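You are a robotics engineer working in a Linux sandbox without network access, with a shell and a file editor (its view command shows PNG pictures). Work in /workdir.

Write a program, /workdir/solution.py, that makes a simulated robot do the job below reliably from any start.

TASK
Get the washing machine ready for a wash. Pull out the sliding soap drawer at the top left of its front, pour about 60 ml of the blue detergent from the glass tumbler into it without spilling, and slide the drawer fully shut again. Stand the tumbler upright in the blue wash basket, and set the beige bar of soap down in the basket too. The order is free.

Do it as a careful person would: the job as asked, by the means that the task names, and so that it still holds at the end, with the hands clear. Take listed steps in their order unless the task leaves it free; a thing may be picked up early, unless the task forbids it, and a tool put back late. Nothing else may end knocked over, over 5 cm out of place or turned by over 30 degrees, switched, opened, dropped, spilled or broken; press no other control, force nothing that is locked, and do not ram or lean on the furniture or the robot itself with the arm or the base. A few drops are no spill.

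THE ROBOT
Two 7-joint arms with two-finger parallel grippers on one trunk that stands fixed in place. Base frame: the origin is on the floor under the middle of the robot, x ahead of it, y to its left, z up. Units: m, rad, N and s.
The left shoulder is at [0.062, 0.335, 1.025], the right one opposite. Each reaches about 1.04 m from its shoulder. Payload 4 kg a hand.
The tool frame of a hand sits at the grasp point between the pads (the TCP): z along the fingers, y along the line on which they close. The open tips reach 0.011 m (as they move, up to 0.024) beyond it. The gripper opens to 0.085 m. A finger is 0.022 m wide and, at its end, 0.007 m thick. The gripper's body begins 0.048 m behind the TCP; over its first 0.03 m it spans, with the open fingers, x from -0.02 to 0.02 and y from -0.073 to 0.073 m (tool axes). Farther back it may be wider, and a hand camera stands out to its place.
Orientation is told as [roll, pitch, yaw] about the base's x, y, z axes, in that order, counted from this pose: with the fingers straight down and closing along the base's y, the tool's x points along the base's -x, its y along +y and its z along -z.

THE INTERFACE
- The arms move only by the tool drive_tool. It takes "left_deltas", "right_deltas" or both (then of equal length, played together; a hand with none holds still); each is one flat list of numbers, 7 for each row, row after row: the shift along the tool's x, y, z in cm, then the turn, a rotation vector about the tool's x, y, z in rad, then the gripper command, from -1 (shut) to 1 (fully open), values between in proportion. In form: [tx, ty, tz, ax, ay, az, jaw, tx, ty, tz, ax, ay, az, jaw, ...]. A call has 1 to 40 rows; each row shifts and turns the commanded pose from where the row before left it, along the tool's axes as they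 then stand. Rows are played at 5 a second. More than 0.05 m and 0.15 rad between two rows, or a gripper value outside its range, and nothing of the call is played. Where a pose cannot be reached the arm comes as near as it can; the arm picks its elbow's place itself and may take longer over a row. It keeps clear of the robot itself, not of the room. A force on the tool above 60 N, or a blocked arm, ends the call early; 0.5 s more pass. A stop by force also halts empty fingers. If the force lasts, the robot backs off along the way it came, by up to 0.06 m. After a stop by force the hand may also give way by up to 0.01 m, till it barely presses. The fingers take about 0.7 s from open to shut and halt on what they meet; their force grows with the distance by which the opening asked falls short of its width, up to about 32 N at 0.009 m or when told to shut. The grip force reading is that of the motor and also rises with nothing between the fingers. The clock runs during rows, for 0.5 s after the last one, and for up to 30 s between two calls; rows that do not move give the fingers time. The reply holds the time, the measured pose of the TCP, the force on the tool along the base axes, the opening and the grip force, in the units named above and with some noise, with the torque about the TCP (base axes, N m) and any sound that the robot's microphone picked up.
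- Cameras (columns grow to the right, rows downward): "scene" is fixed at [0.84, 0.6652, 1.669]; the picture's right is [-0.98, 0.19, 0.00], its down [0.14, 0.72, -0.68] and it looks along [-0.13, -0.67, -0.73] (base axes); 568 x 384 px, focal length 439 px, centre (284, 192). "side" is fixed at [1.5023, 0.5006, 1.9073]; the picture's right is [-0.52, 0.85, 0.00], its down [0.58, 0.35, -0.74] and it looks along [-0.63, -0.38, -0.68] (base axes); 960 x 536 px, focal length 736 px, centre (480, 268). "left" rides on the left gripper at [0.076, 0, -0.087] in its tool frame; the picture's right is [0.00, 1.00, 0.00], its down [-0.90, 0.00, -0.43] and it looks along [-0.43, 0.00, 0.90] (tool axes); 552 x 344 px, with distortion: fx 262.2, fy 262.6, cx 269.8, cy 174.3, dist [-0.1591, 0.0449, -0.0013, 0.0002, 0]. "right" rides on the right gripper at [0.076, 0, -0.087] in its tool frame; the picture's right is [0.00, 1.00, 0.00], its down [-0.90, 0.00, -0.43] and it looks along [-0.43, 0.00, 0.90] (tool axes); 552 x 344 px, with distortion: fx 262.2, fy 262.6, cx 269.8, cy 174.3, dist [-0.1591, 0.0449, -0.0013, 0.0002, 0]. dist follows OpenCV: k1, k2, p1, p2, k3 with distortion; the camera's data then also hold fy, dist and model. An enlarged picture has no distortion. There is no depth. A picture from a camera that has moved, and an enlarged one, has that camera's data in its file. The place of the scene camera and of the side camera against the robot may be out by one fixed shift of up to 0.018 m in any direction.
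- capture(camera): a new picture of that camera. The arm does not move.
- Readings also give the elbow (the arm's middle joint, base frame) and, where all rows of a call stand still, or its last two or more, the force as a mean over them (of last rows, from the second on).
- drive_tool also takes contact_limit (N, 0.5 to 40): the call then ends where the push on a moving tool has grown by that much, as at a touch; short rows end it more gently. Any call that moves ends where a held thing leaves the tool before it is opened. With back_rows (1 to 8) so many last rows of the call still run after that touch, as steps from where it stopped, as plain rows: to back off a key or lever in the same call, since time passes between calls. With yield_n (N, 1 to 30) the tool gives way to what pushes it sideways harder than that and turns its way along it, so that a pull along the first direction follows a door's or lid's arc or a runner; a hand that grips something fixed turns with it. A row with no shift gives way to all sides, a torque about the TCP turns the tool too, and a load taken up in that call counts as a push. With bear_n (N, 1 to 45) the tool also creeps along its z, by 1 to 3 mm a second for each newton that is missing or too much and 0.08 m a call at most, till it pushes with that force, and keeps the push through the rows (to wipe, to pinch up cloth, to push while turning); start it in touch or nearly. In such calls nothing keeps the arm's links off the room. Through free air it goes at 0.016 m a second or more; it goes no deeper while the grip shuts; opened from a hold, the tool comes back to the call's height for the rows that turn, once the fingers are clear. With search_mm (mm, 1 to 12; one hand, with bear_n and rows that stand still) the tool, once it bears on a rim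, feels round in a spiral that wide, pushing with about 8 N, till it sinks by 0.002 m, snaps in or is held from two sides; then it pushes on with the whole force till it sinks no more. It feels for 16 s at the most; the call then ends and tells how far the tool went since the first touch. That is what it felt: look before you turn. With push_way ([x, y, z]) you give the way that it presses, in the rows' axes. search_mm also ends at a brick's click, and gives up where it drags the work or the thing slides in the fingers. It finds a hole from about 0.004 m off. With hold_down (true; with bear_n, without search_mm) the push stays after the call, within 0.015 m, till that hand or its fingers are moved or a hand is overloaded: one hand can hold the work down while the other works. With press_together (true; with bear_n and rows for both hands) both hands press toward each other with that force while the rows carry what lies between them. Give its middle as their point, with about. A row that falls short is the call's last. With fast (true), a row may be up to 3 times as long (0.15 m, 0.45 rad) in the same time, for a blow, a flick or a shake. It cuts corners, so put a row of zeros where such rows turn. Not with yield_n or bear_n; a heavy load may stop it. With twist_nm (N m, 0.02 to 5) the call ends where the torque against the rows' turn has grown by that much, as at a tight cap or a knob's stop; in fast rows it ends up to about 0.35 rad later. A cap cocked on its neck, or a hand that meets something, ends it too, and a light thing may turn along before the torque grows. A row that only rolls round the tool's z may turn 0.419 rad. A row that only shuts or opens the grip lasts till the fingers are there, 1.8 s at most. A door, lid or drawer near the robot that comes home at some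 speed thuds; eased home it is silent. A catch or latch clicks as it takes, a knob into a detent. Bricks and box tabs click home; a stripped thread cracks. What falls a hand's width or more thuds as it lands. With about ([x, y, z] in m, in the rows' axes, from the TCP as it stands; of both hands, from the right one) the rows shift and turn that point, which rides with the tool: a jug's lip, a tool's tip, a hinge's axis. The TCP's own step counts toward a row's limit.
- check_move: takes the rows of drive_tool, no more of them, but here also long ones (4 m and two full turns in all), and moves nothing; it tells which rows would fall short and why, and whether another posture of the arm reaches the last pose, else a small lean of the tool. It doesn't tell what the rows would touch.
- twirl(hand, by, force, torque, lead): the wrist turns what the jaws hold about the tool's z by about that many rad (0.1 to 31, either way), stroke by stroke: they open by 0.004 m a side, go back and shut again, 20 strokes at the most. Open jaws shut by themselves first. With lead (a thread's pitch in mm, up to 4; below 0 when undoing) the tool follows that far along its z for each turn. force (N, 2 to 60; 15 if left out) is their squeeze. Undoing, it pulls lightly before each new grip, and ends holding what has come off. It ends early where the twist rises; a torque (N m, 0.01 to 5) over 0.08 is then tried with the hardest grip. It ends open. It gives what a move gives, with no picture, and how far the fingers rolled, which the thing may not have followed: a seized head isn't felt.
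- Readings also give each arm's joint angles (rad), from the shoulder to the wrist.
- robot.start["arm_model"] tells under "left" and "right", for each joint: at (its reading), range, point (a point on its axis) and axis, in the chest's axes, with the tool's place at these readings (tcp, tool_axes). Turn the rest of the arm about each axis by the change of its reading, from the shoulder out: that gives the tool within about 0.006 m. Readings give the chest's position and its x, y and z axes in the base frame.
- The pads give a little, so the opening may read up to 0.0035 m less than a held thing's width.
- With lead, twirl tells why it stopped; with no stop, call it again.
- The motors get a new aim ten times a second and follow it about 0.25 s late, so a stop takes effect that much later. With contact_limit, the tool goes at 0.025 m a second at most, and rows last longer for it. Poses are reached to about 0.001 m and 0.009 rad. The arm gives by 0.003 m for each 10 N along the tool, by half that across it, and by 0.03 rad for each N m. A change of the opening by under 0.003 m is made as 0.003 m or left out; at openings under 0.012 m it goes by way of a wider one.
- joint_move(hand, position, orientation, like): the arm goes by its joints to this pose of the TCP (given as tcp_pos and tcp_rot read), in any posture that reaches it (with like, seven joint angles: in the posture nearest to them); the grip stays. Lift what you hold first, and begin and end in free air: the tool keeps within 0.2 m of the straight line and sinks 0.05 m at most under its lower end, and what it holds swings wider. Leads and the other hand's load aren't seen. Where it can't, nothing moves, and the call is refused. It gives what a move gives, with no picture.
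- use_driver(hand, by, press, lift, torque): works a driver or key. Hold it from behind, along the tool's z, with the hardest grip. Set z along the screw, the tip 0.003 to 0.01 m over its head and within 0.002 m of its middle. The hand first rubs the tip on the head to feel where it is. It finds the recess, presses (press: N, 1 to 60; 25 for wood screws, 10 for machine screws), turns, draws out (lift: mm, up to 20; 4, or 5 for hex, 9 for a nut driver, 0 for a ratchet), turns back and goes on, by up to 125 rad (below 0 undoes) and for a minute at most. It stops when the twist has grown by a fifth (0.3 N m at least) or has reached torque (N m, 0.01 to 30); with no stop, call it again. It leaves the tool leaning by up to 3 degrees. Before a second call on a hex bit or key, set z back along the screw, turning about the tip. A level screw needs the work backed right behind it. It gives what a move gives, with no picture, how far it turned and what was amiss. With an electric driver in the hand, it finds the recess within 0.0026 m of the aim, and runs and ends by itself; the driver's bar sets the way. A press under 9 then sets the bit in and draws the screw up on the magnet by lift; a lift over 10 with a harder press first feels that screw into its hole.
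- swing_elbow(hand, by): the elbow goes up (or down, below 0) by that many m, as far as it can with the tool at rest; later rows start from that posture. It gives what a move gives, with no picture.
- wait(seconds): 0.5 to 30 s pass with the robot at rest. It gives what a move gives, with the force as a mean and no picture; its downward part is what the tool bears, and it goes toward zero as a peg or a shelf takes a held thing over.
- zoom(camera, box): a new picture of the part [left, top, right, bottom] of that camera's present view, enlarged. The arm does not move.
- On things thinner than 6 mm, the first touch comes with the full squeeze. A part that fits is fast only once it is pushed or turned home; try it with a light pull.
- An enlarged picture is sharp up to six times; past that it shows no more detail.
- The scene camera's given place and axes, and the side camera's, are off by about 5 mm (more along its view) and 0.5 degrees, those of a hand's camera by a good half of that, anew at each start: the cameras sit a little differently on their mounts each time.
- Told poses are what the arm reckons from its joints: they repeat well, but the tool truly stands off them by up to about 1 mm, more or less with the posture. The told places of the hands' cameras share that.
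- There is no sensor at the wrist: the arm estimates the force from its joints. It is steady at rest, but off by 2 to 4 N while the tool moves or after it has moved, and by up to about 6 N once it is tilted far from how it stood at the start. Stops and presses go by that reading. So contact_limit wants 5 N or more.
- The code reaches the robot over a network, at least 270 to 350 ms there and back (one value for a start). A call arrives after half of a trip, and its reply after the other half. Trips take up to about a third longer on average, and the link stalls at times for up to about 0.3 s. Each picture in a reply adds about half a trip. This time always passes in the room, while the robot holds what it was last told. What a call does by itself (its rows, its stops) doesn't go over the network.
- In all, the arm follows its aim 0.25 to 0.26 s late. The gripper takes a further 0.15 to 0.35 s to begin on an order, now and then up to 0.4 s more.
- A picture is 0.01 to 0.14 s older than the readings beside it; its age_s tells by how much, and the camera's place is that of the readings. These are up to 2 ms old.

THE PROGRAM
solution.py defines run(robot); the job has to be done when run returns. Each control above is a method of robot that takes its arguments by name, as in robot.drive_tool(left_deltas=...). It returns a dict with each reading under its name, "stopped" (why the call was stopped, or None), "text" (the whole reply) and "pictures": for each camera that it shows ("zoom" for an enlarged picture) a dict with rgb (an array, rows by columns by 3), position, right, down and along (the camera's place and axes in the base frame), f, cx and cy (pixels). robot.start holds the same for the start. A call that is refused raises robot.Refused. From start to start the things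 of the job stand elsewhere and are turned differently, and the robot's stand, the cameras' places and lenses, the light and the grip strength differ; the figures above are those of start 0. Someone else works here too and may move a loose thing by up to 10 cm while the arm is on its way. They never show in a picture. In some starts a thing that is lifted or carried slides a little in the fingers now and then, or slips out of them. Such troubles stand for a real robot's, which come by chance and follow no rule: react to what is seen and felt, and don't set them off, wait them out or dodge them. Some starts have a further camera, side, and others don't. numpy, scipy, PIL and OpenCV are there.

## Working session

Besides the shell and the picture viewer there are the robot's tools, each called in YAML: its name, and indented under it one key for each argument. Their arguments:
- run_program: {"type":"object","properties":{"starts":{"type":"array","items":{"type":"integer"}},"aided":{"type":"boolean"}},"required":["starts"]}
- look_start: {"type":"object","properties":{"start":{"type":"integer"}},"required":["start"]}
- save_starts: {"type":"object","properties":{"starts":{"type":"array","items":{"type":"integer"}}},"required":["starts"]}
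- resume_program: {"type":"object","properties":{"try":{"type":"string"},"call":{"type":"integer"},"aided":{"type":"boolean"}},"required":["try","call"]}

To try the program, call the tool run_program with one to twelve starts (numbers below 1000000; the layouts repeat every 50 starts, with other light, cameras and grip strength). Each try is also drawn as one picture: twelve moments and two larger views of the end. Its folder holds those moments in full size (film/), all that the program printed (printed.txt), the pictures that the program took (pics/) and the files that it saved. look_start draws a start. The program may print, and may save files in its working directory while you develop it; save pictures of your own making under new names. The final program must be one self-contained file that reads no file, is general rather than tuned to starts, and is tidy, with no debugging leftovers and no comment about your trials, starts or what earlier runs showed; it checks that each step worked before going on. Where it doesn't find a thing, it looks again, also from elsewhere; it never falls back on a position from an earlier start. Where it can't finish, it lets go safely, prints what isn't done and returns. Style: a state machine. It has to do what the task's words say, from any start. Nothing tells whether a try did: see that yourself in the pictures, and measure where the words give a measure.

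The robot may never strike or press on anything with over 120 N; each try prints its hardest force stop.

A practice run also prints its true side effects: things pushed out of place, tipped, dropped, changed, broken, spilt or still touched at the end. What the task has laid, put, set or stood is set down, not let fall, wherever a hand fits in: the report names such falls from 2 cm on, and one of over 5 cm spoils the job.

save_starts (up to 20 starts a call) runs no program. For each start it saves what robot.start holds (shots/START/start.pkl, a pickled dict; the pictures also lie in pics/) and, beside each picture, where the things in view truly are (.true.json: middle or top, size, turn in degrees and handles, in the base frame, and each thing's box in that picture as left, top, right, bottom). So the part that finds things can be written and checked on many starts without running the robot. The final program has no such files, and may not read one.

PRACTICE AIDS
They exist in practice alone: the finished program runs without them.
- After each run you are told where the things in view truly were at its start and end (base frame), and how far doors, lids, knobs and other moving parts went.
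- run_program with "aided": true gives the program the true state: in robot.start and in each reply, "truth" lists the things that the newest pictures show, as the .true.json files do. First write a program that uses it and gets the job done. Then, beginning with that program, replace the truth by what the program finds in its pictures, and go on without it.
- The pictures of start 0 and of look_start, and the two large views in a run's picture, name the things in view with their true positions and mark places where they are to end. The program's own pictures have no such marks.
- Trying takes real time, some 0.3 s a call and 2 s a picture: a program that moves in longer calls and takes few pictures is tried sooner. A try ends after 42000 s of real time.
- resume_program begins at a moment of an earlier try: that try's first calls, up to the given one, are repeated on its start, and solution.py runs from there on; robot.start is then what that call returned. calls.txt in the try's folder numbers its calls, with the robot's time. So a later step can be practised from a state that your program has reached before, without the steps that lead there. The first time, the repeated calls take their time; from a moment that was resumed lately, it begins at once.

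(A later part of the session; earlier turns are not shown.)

```bash
cd /workdir; ls; ls src dev runs 2>/dev/null | head -100; wc -l src/*.py; nproc
```

```text
__pycache__
build.sh
dev
pics
runs
shots
solution.py
src
start0
dev:
a.png
b.png
common.py
e1.py
e2.py
e3.py
e4.py
e5.py
kin0.py
lib0.py
libx.py
meas.py
p1.txt
p2.txt
plantest.py
pt.sh
rl.py
survey.py
t1.py
x1.py

runs:
004_start0
005_start0
006_start0
007_start0
008_start0
009_start0
010_start2
011_start2
012_start1
012_start31
012_start48
012_start7
013_start1
013_start31
013_start48
013_start7
014_start1
014_start48
014_start7

src:
p0_head.py
p1_arm.py
p2_stub.py
p2_vision.py
p3_ways.py
p4_job.py
p9_dev.py
  146 src/p0_head.py
  447 src/p1_arm.py
   36 src/p2_stub.py
    4 src/p2_vision.py
  305 src/p3_ways.py
  454 src/p4_job.py
   58 src/p9_dev.py
 1450 total
2
```

```bash
cd /workdir; cat src/p0_head.py; cat src/p1_arm.py
```

```text
"""Get the washing machine ready for a wash.

A state machine (class Job) finds the machine and the things on its top, sets the soap
down in the basket, pulls the soap drawer out, pours the dose into the main compartment,
gauges what is left in the tumbler, shuts the drawer and stands the tumbler in the basket.

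Poses are 4 x 4 matrices in the base frame, often in batches.  The machine's frame lies
on the floor under the middle of the shut handle's face: x into the machine, y to the left.
Loose things have their frame in the middle of their underside.
"""
import itertools
from collections import Counter
from types import SimpleNamespace

import cv2
import numpy as np
from scipy.optimize import brentq, least_squares, minimize
from scipy.spatial.transform import Rotation

HANDS = ("left", "right")
DEG = np.pi / 180

# The machine, in its own frame.
TOP = 0.85
TOP_X, TOP_Y = (0.024, 0.575), (-0.488, 0.110)
HANDLE_Z, HANDLE_HEIGHT = 0.7535, 0.024
DRAWER_TOP, DRAWER_BOX_X = 0.825, 0.049
MAIN_COMPARTMENT_Y = 0.042

# The loose things.
SOAP = (0.085, 0.055, 0.040)
BASKET_RIM, BASKET_BASE = (0.171, 0.131), (0.152, 0.113)    # half sizes
BASKET_HEIGHT, BASKET_FLOOR, BASKET_CORNER = 0.11, 0.004, 0.05
GLASS_HEIGHT, GLASS_FLOOR, GLASS_WALL = 0.09, 0.006, 0.002
GLASS_RADII = (0.026, 0.0325)                               # outside, at foot and rim

DOSE_ML, DOSE_SLACK_ML = 60.0, 6.0
LIP_HEAD = 0.0033       # detergent stops running while it still stands this far over the lip

# The hand.
FULL_GAP = 0.085
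WRIST_TO_TCP = 0.3095
ROW_S = 0.2


class Trouble(Exception):
    """A step did not work; the state machine decides how to go on."""


# --------------------------------------------------------------------------- geometry

def shift(x=0.0, y=0.0, z=0.0):
    x, y, z = np.broadcast_arrays(x, y, z)
    pose = np.tile(np.eye(4), x.shape + (1, 1))
    pose[..., 0, 3], pose[..., 1, 3], pose[..., 2, 3] = x, y, z
    return pose


def turn(axis, angle):
    angle = np.asarray(angle, float)
    i, j = {"x": (1, 2), "y": (2, 0), "z": (0, 1)}[axis]
    pose = np.tile(np.eye(4), angle.shape + (1, 1))
    pose[..., i, i] = pose[..., j, j] = np.cos(angle)
    pose[..., j, i], pose[..., i, j] = np.sin(angle), -np.sin(angle)
    return pose


def planar(x, y, yaw=0.0, z=0.0):
    return shift(x, y, z) @ turn("z", yaw)


def pointing(heading, dip):
    """Tool turn with the fingers along a heading, dipped below level, the camera on top."""
    level = np.array([[0, 0, 1, 0], [0, -1, 0, 0], [1, 0, 0, 0], [0, 0, 0, 1.0]])
    return turn("z", heading) @ turn("y", dip) @ level


def inv(pose):
    return np.linalg.inv(pose)


def place_of(pose):
    return pose[..., :3, 3]


def yaw_of(pose):
    return np.arctan2(pose[..., 1, 0], pose[..., 0, 0])


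def bearing(origin, target):
    return np.arctan2(target[..., 1] - origin[..., 1], target[..., 0] - origin[..., 0])


def apply(pose, points):
    """Points (..., n, 3) carried by poses (..., 4, 4)."""
    return np.asarray(points) @ np.swapaxes(pose[..., :3, :3], -1, -2) + pose[..., None, :3, 3]


def norm(vectors):
    return np.linalg.norm(vectors, axis=-1)


def unit(vectors):
    return vectors / norm(vectors)[..., None]


def wrap(angle):
    return (angle + np.pi) % (2 * np.pi) - np.pi


def rotvec(matrix):
    flat = Rotation.from_matrix(matrix.reshape(-1, 3, 3)).as_rotvec()
    return flat.reshape(matrix.shape[:-1])


def apart(a, b):
    """Distance and angle between poses."""
    cos = ((a[..., :3, :3] * b[..., :3, :3]).sum((-1, -2)) - 1) / 2
    return norm(place_of(a) - place_of(b)), np.arccos(np.clip(cos, -1, 1))


def blend(a, b, shares):
    """Poses (..., len(shares), 4, 4) on the straight way from a to b."""
    shares = np.asarray(shares)[:, None]
    spin = rotvec(np.swapaxes(a[..., :3, :3], -1, -2) @ b[..., :3, :3])[..., None, :] * shares
    way = shift(z=np.zeros(spin.shape[:-1]))
    part = Rotation.from_rotvec(spin.reshape(-1, 3)).as_matrix().reshape(spin.shape + (3,))
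    way[..., :3, :3] = a[..., None, :3, :3] @ part
    way[..., :3, 3] = place_of(a)[..., None, :] + (place_of(b) - place_of(a))[..., None, :] * shares
    return way


def sequence(*poses):
    """Key poses (n, k, 4, 4) from k batches of poses."""
    return np.stack(np.broadcast_arrays(*(np.reshape(p, (-1, 4, 4)) for p in poses)), axis=1)


def options(**choices):
    """Every combination of the given choices, as arrays by name."""
    mesh = np.meshgrid(*choices.values(), indexing="ij")
    return SimpleNamespace(**{name: m.ravel() for name, m in zip(choices, mesh)})


def shortfall(value, wanted):
    return np.clip(1 - value / wanted, 0, None) ** 2


# --------------------------------------------------------------------------- arms and room

class Arm:
    """Kinematics of one arm, for batches of postures."""

    def __init__(self, model, chest):
        self.at = np.array(model["at"])
        self.low, self.high = np.array(model["range"]).T
        self.points = np.array(model["point"]) + chest
        self.axes = unit(np.array(model["axis"]))
        self.tool = shift(*(np.array(model["tcp"]) + chest))
        self.tool[:3, :3] = Rotation.from_matrix(np.array(model["tool_axes"]).T).as_matrix()
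        tool, points, axes = self.forward(np.zeros((1, 7)))
        self.signs = np.sign(axes[0].sum(1))
        self.straight_tool = tool[0, :3, :3]
        self.shoulder = np.array([*points[0, 0, :2], points[0, 1, 2]])
        self.upper, self.fore = np.diff(points[0, [1, 3, 5], 2])

    def forward(self, q):
        """Tool poses, and a point and the axis of every joint."""
        rot, offset = np.tile(np.eye(3), (len(q), 1, 1)), np.zeros((len(q), 3))
        points, axes = [], []
        for point, axis, angle in zip(self.points, self.axes, (q - self.at).T[..., None, None]):
            points.append(rot @ point + offset)
            axes.append(rot @ axis)
            k = np.cross(np.eye(3), axis)
            rot = rot @ (np.eye(3) + np.sin(angle) * k + (1 - np.cos(angle)) * (k @ k))
            offset = points[-1] - rot @ point
        moved = shift(*offset.T)
        moved[:, :3, :3] = rot
        return moved @ self.tool, np.stack(points, 1), np.stack(axes, 1)

    def pursue(self, q, target, rounds):
        """Least joint motion towards the target poses, which is how the arm itself moves."""
        for _ in range(rounds):
            tool, points, axes = self.forward(q)
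            jac = np.concatenate([np.cross(axes, place_of(tool)[:, None] - points), 0.3 * axes], 2)
            spin = np.cross(tool[:, :3, :3], target[..., :3, :3], axis=-2).sum(-1) / 2
            miss = np.concatenate([place_of(target) - place_of(tool), 0.3 * spin], 1)
            gram = jac.transpose(0, 2, 1) @ jac + 2e-5 * np.eye(6)
            q = q + np.clip((jac @ np.linalg.solve(gram, miss[..., None]))[..., 0], -0.4, 0.4)
        return q

    def stretch(self, poses):
        """Distance from the shoulder to the wrist."""
        return norm(place_of(poses) - WRIST_TO_TCP * poses[..., :3, 2] - self.shoulder)

    def postures(self, poses, swivel, flip):
        """Joint angles for poses, the elbow swung from its top place, the wrist either way."""
        line = place_of(poses) - WRIST_TO_TCP * poses[:, :3, 2] - self.shoulder
        span = np.clip(norm(line), 0.2, self.upper + self.fore - 1e-3)
        side = unit(np.cross([0, 0, 1.0], line))
        out = (np.cos(swivel)[:, None] * np.cross(unit(line), side) + np.sin(swivel)[:, None] * side)
        cos = (self.upper ** 2 + span ** 2 - self.fore ** 2) / (2 * self.upper * span)
        upper = cos[:, None] * unit(line) + np.sqrt(1 - cos ** 2)[:, None] * out
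        hinge = np.cross(out, unit(line))
        elbow = np.stack([np.cross(hinge, upper), hinge, upper], -1)
        bend = np.arccos((span ** 2 - self.upper ** 2 - self.fore ** 2) / (2 * self.upper * self.fore))
        forearm = elbow @ turn("y", bend)[:, :3, :3]
        wrist = forearm.transpose(0, 2, 1) @ poses[:, :3, :3] @ self.straight_tool.T

        def angles(rot, sign):
            return [np.arctan2(sign * rot[:, 1, 2], sign * rot[:, 0, 2]),
                    sign * np.arccos(np.clip(rot[:, 2, 2], -1, 1)),
                    np.arctan2(sign * rot[:, 2, 1], -sign * rot[:, 2, 0])]

        ahead = np.where((upper * line)[:, :2].sum(1) >= 0, 1, -1)
        q = np.stack(angles(elbow, ahead) + [bend] + angles(wrist, flip), 1) * self.signs
        return self.pursue(q, poses, 4)

    def joint_room(self, q):
        return np.minimum(q - self.low, self.high - q).min(-1)

    @staticmethod
    def links(points):
        """Middles of spheres along the upper arm and the forearm."""
        shoulder, elbow, wrist = (points[..., i, None, :] for i in (1, 3, 5))
        upper = shoulder + (elbow - shoulder) * np.array([[0.52], [0.68], [0.84], [1.0]])
        return np.concatenate([upper, elbow + (wrist - elbow) * np.arange(1, 6)[:, None] / 6], -2)


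def tip_reach(gap):
    """How far the finger tips stand out beyond the TCP."""
    return 0.024 - 0.013 * (gap / FULL_GAP) ** 2.6


def hand_spheres(gap, held_gap=None):
    """The hand as spheres in the tool frame: x, y, z, radius, wanted clearance."""
    tip = tip_reach(gap if held_gap is None else held_gap)
    spheres = [(0, 0, -0.31, 0.052, 0.04), (0, 0, -0.27, 0.044, 0.03), (0, 0, -0.09, 0.03, 0.02),
               (-0.043, 0, -0.091, 0.02, 0.02), (-0.043, 0, -0.109, 0.02, 0.02),
               (0.08, 0, -0.097, 0.024, 0.02)]
    spheres += [(0, 0, z, 0.039, 0.02) for z in np.linspace(-0.24, -0.12, 6)]
    for s in (-1, 1):
        spheres += [(0.055, s * 0.026, -0.148, 0.026, 0.02), (0, s * 0.015, -0.07, 0.024, 0.02),
                    (0, s * (0.038 + 0.22 * gap), -0.078, 0.021, 0.02),
                    (0, s * (gap / 2 + 0.014), tip - 0.055, 0.021, 0.015),
                    (0, s * (gap / 2 + 0.005), tip - 0.026, 0.013, 0.01)]
        spheres += [(x, s * (gap / 2 + 0.004), tip - 0.006, 0.0075, 0.008) for x in (-0.005, 0.005)]
    return np.array(spheres)


def behind_the_tips(spheres):
    return spheres[spheres[:, 2] < -0.03]


def box_distance(points, low, high):
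    out = np.maximum(np.subtract(low, points), points - high)
    return norm(np.maximum(out, 0)) + np.minimum(out.max(-1), 0)


class World:
    """What is known of the room and the things, and how far points are from them."""

    # Keep-out boxes (low corner, high corner) in the machine's frame.
    ROOM = [((TOP_X[0], TOP_Y[0], 0), (TOP_X[1], TOP_Y[1], TOP)),       # the machine
            ((-0.008, -0.215, 0.75), (0.03, -0.16, 0.805)),             # its dial
            ((-0.035, -0.43, 0), (0.03, 0.05, 0.675)),                  # its door
            ((0.58, -2, 0), (2, 2, 3)),                                 # the wall
            ((0.27, -2, 1.39), (1, 0.02, 3)),                           # the wall cupboard
            ((0.22, 0.22, 0.85), (1, 2, 3)),                            # heater and taps
            ((-0.03, 0.16, 0), (1, 2, 0.89)),                           # the sink
            ((0.03, -2, 0), (1, -0.5, 0.85)),                           # the side table
            ((0.08, -2, 0), (1, -0.74, 1.05))]                          # what stands on it
    # The robot's own beam, column, mast and arm bases, and all behind it, in the base frame.
    BODY = [((-0.11, -0.5, 0.65), (0.175, 0.5, 0.75)), ((-0.12, -0.12, 0), (0.12, 0.12, 0.7)),
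            ((-0.1, -0.04, 0), (-0.02, 0.04, 2)), ((-2, -2, 0), (-0.2, 2, 3)),
            ((0.01, 0.275, 0), (0.11, 0.385, 1.07)), ((0.01, -0.385, 0), (0.11, -0.275, 1.07))]

    def __init__(self):
        self.machine = self.basket = self.soap = self.glass = None
        self.soap_size = SOAP
        self.drawer_out = 0.0

    def basket_distance(self, points):
        local = apply(inv(self.basket), points)
        up = np.clip(local[..., 2:] / BASKET_HEIGHT, 0, 1)
        half = np.add(BASKET_BASE, up * np.subtract(BASKET_RIM, BASKET_BASE)) - 0.005
        out = np.abs(local[..., :2]) - half + BASKET_CORNER
        wall = norm(np.maximum(out, 0)) + np.minimum(out.max(-1), 0) - BASKET_CORNER
        wall_distance = np.hypot(wall, np.maximum(local[..., 2] - BASKET_HEIGHT + 0.004, 0)) - 0.005
        return wall_distance, wall

    def in_basket(self, pose):
        return self.basket is not None and self.basket_distance(place_of(pose)[None])[1][0] < 0

    def ground(self, pose):
        """The height of what a thing at this place stands on."""
        return TOP + BASKET_FLOOR * self.in_basket(pose)

    def things_distance(self, points, skip=()):
        near = np.full(points.shape[:-1], 1.0)
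        if self.basket is not None:
            near = np.minimum(near, self.basket_distance(points)[0])
        if self.soap is not None and "soap" not in skip:
            x, y, z = self.soap_size
            local = apply(inv(self.soap), points)
            near = np.minimum(near, box_distance(local, (-x / 2, -y / 2, 0), (x / 2, y / 2, z)))
        if self.glass is not None and "glass" not in skip:
            local = points - place_of(self.glass)
            out = np.stack([norm(local[..., :2]) - GLASS_RADII[1], local[..., 2] - GLASS_HEIGHT], -1)
            near = np.minimum(near, norm(np.maximum(out, 0)) + np.minimum(out.max(-1), 0))
        return near

    def distance(self, points, skip=()):
        room = list(self.ROOM)
        if "drawer" not in skip:
            room += [((TOP_X[0] - self.drawer_out, -0.107, 0.725), (0.03, 0.107, DRAWER_TOP)),
                     ((-self.drawer_out, -0.063, 0.74), (0.03, 0.063, 0.767))]
        near = self.things_distance(points, skip).ravel()
        flat = points.reshape(-1, 3)
        for boxes, local in ((room, apply(inv(self.machine), flat)), (self.BODY, flat)):
            for low, high in boxes:
                close = np.flatnonzero(((local > np.subtract(low, 0.12)) & (local < np.add(high, 0.12))).all(1))
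                near[close] = np.minimum(near[close], box_distance(local[close], low, high))
        return near.reshape(points.shape[:-1])


# --------------------------------------------------------------------------- moving

class Mover:
    """Plans motions of the arms within their joints' ranges and clear of the room, and plays them."""

    DOWN = np.diag([-1.0, 1.0, -1.0])       # the tool's axes at orientation [0, 0, 0]
    LINK_RADIUS = 0.058

    def __init__(self, robot, world):
        self.robot, self.world, self.reading = robot, world, robot.start
        chest = np.array(robot.start["chest position"])
        self.arms = {hand: Arm(robot.start["arm_model"][hand], chest) for hand in HANDS}
        self.aim = {hand: self.pose(hand) for hand in HANDS}
        self.jaw = {hand: 1.0 for hand in HANDS}
        self.rest = {}      # the posture in which each arm waits while the other works
        self.random = np.random.default_rng(0)

    def pose(self, hand):
        pose = shift(*self.reading[hand + "_tcp_pos"])
        pose[:3, :3] = Rotation.from_euler("xyz", self.reading[hand + "_tcp_rot"]).as_matrix() @ self.DOWN
        return pose

    def joints(self, hand):
        return np.array(self.reading[hand + "_joint angles"])

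    def gap(self, hand):
        return self.reading[hand + "_finger_gap"]

    def force(self, hand):
        return np.array(self.reading[hand + "_contact_force"])

    # ---- costs: infinite where a motion is not possible, near zero where it has room to spare

    @staticmethod
    def crowding(clear, wanted):
        """Cost of the clearances (n, steps, spheres)."""
        least = clear.min(1)
        cost = shortfall(least, wanted)
        return np.where((least < 0.2 * wanted).any(1), np.inf, 3 * cost.max(1) + 0.3 * cost.sum(1))

    def other_arm_distance(self, hand, points):
        other = HANDS[hand == "left"]
        tool, joints, _ = self.arms[other].forward(self.rest.get(other, self.joints(other))[None])
        near = np.full(points.shape[:-1], 1.0)
        for a, b, radius in ((joints[0, 1], joints[0, 3], 0.07), (joints[0, 3], joints[0, 5], 0.07),
                             (joints[0, 5], place_of(tool[0]), 0.1)):
            share = np.clip((points - a) @ (b - a) / ((b - a) @ (b - a)), 0, 1)
            near = np.minimum(near, norm(points - a - share[..., None] * (b - a)) - radius)
        return near

    def hand_cost(self, poses, spheres, skip=()):
        points = apply(poses, spheres[:, :3])
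        return self.crowding(self.world.distance(points, skip) - spheres[:, 3], spheres[:, 4])

    def reach_cost(self, hand, poses):
        arm = self.arms[hand]
        stretch = arm.stretch(poses)
        spare = arm.upper + arm.fore - stretch.max(1)
        cost = 3 * shortfall(spare, 0.04) + 2 * shortfall(stretch.min(1) - 0.25, 0.1)
        return np.where((spare < 0.003) | (stretch.min(1) < 0.26), np.inf, cost)

    def arm_clearances(self, hand, q, spheres):
        """For postures (n, steps, 7): the tool poses, the links' clearances, the hand's from the other arm."""
        arm = self.arms[hand]
        tool, joints, _ = arm.forward(q.reshape(-1, 7))
        tool = tool.reshape(q.shape[:2] + (4, 4))
        links = arm.links(joints).reshape(q.shape[:2] + (-1, 3))
        clear = np.minimum(self.world.distance(links), self.other_arm_distance(hand, links)) - self.LINK_RADIUS
        return tool, clear, self.other_arm_distance(hand, apply(tool, spheres[:, :3])) - spheres[:, 3]

    def posture_cost(self, hand, q, spheres):
        """Cost of sequences of postures, and their tool poses."""
        tool, links, hands = self.arm_clearances(hand, q, spheres)
        room = self.arms[hand].joint_room(q).min(1)
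        cost = self.crowding(links, 0.05) + self.crowding(hands, 0.06) + 4 * shortfall(room, 0.45)
        return np.where(room < 0.08, np.inf, cost), tool

    # ---- planning

    def plan(self, keys, cost, spheres, hands=HANDS, skip=(), from_here=False, load=None):
        """The best of the options keys (n, k, 4, 4): which hand, which option, which first posture.

        cost: one for each option, or for each hand and option.
        from_here: the hand goes on from where it is; else it may first travel to any posture.
        load: the spheres of a held thing, in the tool frame.
        """
        costs = dict(zip(hands, np.broadcast_to(cost, (len(hands), len(keys)))))
        ranked = []
        for hand in hands:
            total = costs[hand] + self.reach_cost(hand, keys)
            fit = np.flatnonzero(np.isfinite(total))
            fit = fit[np.argsort(total[fit])[:2500]]
            if len(fit):
                total[fit] += self.hand_cost(keys[fit], spheres, skip)
                ranked += [(total[i], hand, i) for i in fit if np.isfinite(total[i])]
        ranked.sort()
        size, found, first = 150 if from_here else 20, [], 0
        for stride in (1, 1, 1, 2, 2, 3, 4, 6, 8, 12, 16, 24, 32):
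            batch, first = ranked[first:first + size * stride:stride], first + size * stride
            if not batch or found and min(f[0] for f in found) < batch[0][0] + 0.1 + 0.1 * stride:
                break
            for hand in hands:
                picks = np.array([i for _, h, i in batch if h == hand], int)
                if len(picks):
                    found += self.rehearse(hand, keys, picks, costs[hand], spheres, skip, from_here, load)
        for total, hand, index, q in sorted(found, key=lambda f: f[0])[:12:2]:
            way = None if from_here else self.way_to(hand, q)
            if from_here or way is not None:
                return SimpleNamespace(hand=hand, index=index, keys=keys[index], way=way, cost=total)
        raise Trouble("no clear way for the arm")

    def rate(self, hand, keys, spheres, skip):
        """The cost of each of a few options for this hand."""
        costs = np.full(len(keys), np.inf)
        for total, _, index, _ in self.rehearse(hand, keys, np.arange(len(keys)), np.zeros(len(keys)), spheres, skip):
            costs[index] = min(costs[index], total)
        return costs

    def rehearse(self, hand, keys, picks, cost, spheres, skip, from_here=False, load=None):
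        """Follow the picked options as the arm would; gives (cost, hand, option, first posture)."""
        arm, keys = self.arms[hand], keys[picks]
        if from_here:
            keys = np.concatenate([np.broadcast_to(self.aim[hand], keys[:, :1].shape), keys], 1)
        path = [keys[:, :1]]
        for a, b in zip(keys.swapaxes(0, 1), keys.swapaxes(0, 1)[1:]):
            far, angle = apart(a, b)
            steps = int(max(far.max() / 0.025, angle.max() / 0.12)) + 1
            path.append(blend(a, b, np.arange(1, steps + 1) / steps))
        path = np.concatenate(path, 1)
        ahead = path[:, 1:] if from_here else path
        base = cost[picks] + self.hand_cost(ahead, spheres, skip) + self.reach_cost(hand, ahead)
        if load is not None:
            clear = self.world.things_distance(apply(ahead, load[:, :3]), skip) - load[:, 3]
            base += self.crowding(clear, load[:, 4])
        usable = np.flatnonzero(np.isfinite(base))
        if not len(usable):
            return []
        if from_here:
            which, q = usable, np.tile(self.joints(hand), (len(usable), 1))
        else:
            o = options(which=usable, swivel=np.arange(-75, 76, 25) * DEG, flip=(1, -1))
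            which, q = o.which, arm.postures(path[o.which, 0], o.swivel, o.flip)
        postures = []
        for targets in path[which].swapaxes(0, 1):
            q = arm.pursue(q, targets, 2)
            postures.append(q)
        postures = np.stack(postures, 1)
        total, tool = self.posture_cost(hand, postures[:, 1:] if from_here else postures, spheres)
        far, angle = apart(tool, ahead[which])
        total += base[which] + np.where((far + 0.3 * angle).max(1) > 0.004, np.inf, 0)
        if path.shape[1] > 1:
            far, angle = apart(path[which, 1:], path[which, :-1])
            haste = np.abs(np.diff(postures, axis=1)).max(2) / (far / 0.3 + angle + 0.02)
            total += 0.1 * np.clip(haste.max(1) - 2, 0, None) ** 2
        if not from_here:
            change = np.abs(postures[:, 0] - self.joints(hand))
            total += 0.03 * change.sum(1) + 0.15 * o.swivel ** 2
        return [(t, hand, picks[w], p[0]) for t, w, p in zip(total, which, postures) if np.isfinite(t)]

    def way_to(self, hand, goal):
        """Postures to pass on the way to a goal posture, or None: straight, else bent round what is in the way."""
        arm, start, spheres = self.arms[hand], self.joints(hand), hand_spheres(FULL_GAP)
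        weights = np.array([np.interp(np.linspace(0, 3, 49), range(4), knot) for knot in np.eye(4)]).T

        def judge(vias):
            q = weights[:, :1] * start + weights[:, 1:3] @ vias + weights[:, 3:] * goal
            tool, links, hands = self.arm_clearances(hand, q, spheres)
            room = self.world.distance(apply(tool, spheres[:, :3])) - spheres[:, 3]
            clear = np.concatenate([links, hands, room], 2)
            needed = 0.05
            for end in (0, -1):
                gone = apart(tool, tool[:, [end]])[0][..., None]
                needed = np.minimum(needed, 0.7 * clear[:, [end]].min(2, keepdims=True) - 0.002 + 0.15 * gone)
            lack = np.clip(needed - clear, 0, None).max(2)
            return lack.max(1) < 0.003, 20 * lack.sum(1) + 0.2 * norm(np.diff(q, axis=1)).sum(1)

        straight = start + (goal - start) * np.array([[1 / 3], [2 / 3]])
        if judge(straight[None])[0][0]:
            return [goal]
        for spread in (0.25, 0.5, 0.8):
            vias, best = straight[None], None
            for round_ in range(7):
                noise = self.random.standard_normal((60, 2, 7)) + self.random.standard_normal((60, 1, 7))
                tried = vias[np.arange(60) % len(vias)] + 0.7 * spread * 0.8 ** round_ * noise
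                vias = np.concatenate([vias, np.clip(tried, arm.low + 0.25, arm.high - 0.25)])
                clear, cost = judge(vias)
                best = vias[np.where(clear, cost, np.inf).argmin()] if clear.any() else best
                vias = vias[np.argsort(cost)[:5]]
                if best is not None and round_ >= 2:
                    return [*best, goal]
        return None

    # ---- acting

    def travel(self, hand, way):
        """Go by the joints, in hops so short that the tool keeps near their straight lines."""
        arm = self.arms[hand]
        for goal in way:
            start = self.joints(hand)
            postures = start + (goal - start) * np.linspace(0, 1, 25)[:, None]
            tools = arm.forward(postures)[0]
            first = 0
            while first < 24:
                for last in range(24, first, -1):
                    line = np.linspace(place_of(tools[first]), place_of(tools[last]), last - first + 1)
                    if norm(line - place_of(tools[first:last + 1])).max() < 0.04:
                        break
                self.hop(hand, tools[last], postures[last])
                first = last

    def hop(self, hand, pose, posture):
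        rot = pose[:3, :3] @ self.DOWN
        yaw = np.arctan2(rot[1, 0], rot[0, 0])
        rest = turn("z", -yaw)[:3, :3] @ rot
        angles = [np.arctan2(-rest[1, 2], rest[1, 1]), np.arctan2(-rest[2, 0], rest[0, 0]), yaw]
        try:
            self.reading = self.robot.joint_move(hand=hand, position=place_of(pose).tolist(),
                                                 orientation=[float(a) for a in angles],
                                                 like=posture.tolist())
        except self.robot.Refused as refusal:
            raise Trouble(f"a move by the joints was refused ({refusal})")
        self.aim[hand] = pose
        self.settle(hand)
        if self.reading["stopped"]:
            raise Trouble(self.reading["stopped"])

    def settle(self, hand):
        """Take the measured pose for the commanded one where the two have parted."""
        far, angle = apart(self.aim[hand], self.pose(hand))
        if self.reading["stopped"] or far > 0.002 or angle > 0.014:
            self.aim[hand] = self.pose(hand)
        return far, angle

    def drive(self, hand, keys, speed=0.12, spin=0.5, **feel):
        """Go straight through key poses, easing in and out.  Gives whether a touch ended the move."""
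        poses = [self.aim[hand]]
        for key in np.reshape(keys, (-1, 4, 4)):
            far, angle = apart(poses[-1], key)
            steps = int(max(far / speed, angle / spin) / ROW_S) + 1
            poses += list(blend(poses[-1], key, np.arange(1, steps + 1) / steps))
        while len(poses) > 1:
            part, poses = poses[:39], poses[min(38, len(poses) - 1):]
            part.insert(1, blend(part[0], part[1], [0.35])[0])
            part.insert(-1, blend(part[-2], part[-1], [0.65])[0])
            steps = inv(np.array(part[:-1])) @ np.array(part[1:])
            rows = np.column_stack([100 * place_of(steps), rotvec(steps[:, :3, :3]),
                                    np.full(len(steps), self.jaw[hand])])
            self.reading = self.robot.drive_tool(**{hand + "_deltas": rows.ravel().tolist()}, **feel)
            self.aim[hand] = part[-1]
            far, angle = self.settle(hand)
            stopped = self.reading["stopped"]
            if stopped and "contact_limit" in feel and "as much as was asked" in stopped:
                return True
            if stopped:
                raise Trouble(stopped)
            if far > 0.012 or angle > 0.07:
                raise Trouble("the arm fell short of its aim")
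        return False

    def set_gap(self, hand, gap):
        """Open or shut the fingers; gives the opening that they reach."""
        self.jaw[hand] = float(np.clip(2 * gap / FULL_GAP - 1, -1, 1))
        self.reading = self.robot.drive_tool(**{hand + "_deltas": [0.0] * 6 + [self.jaw[hand]]})
        return self.gap(hand)

    def wait(self, seconds):
        self.reading = self.robot.wait(seconds=seconds)
```

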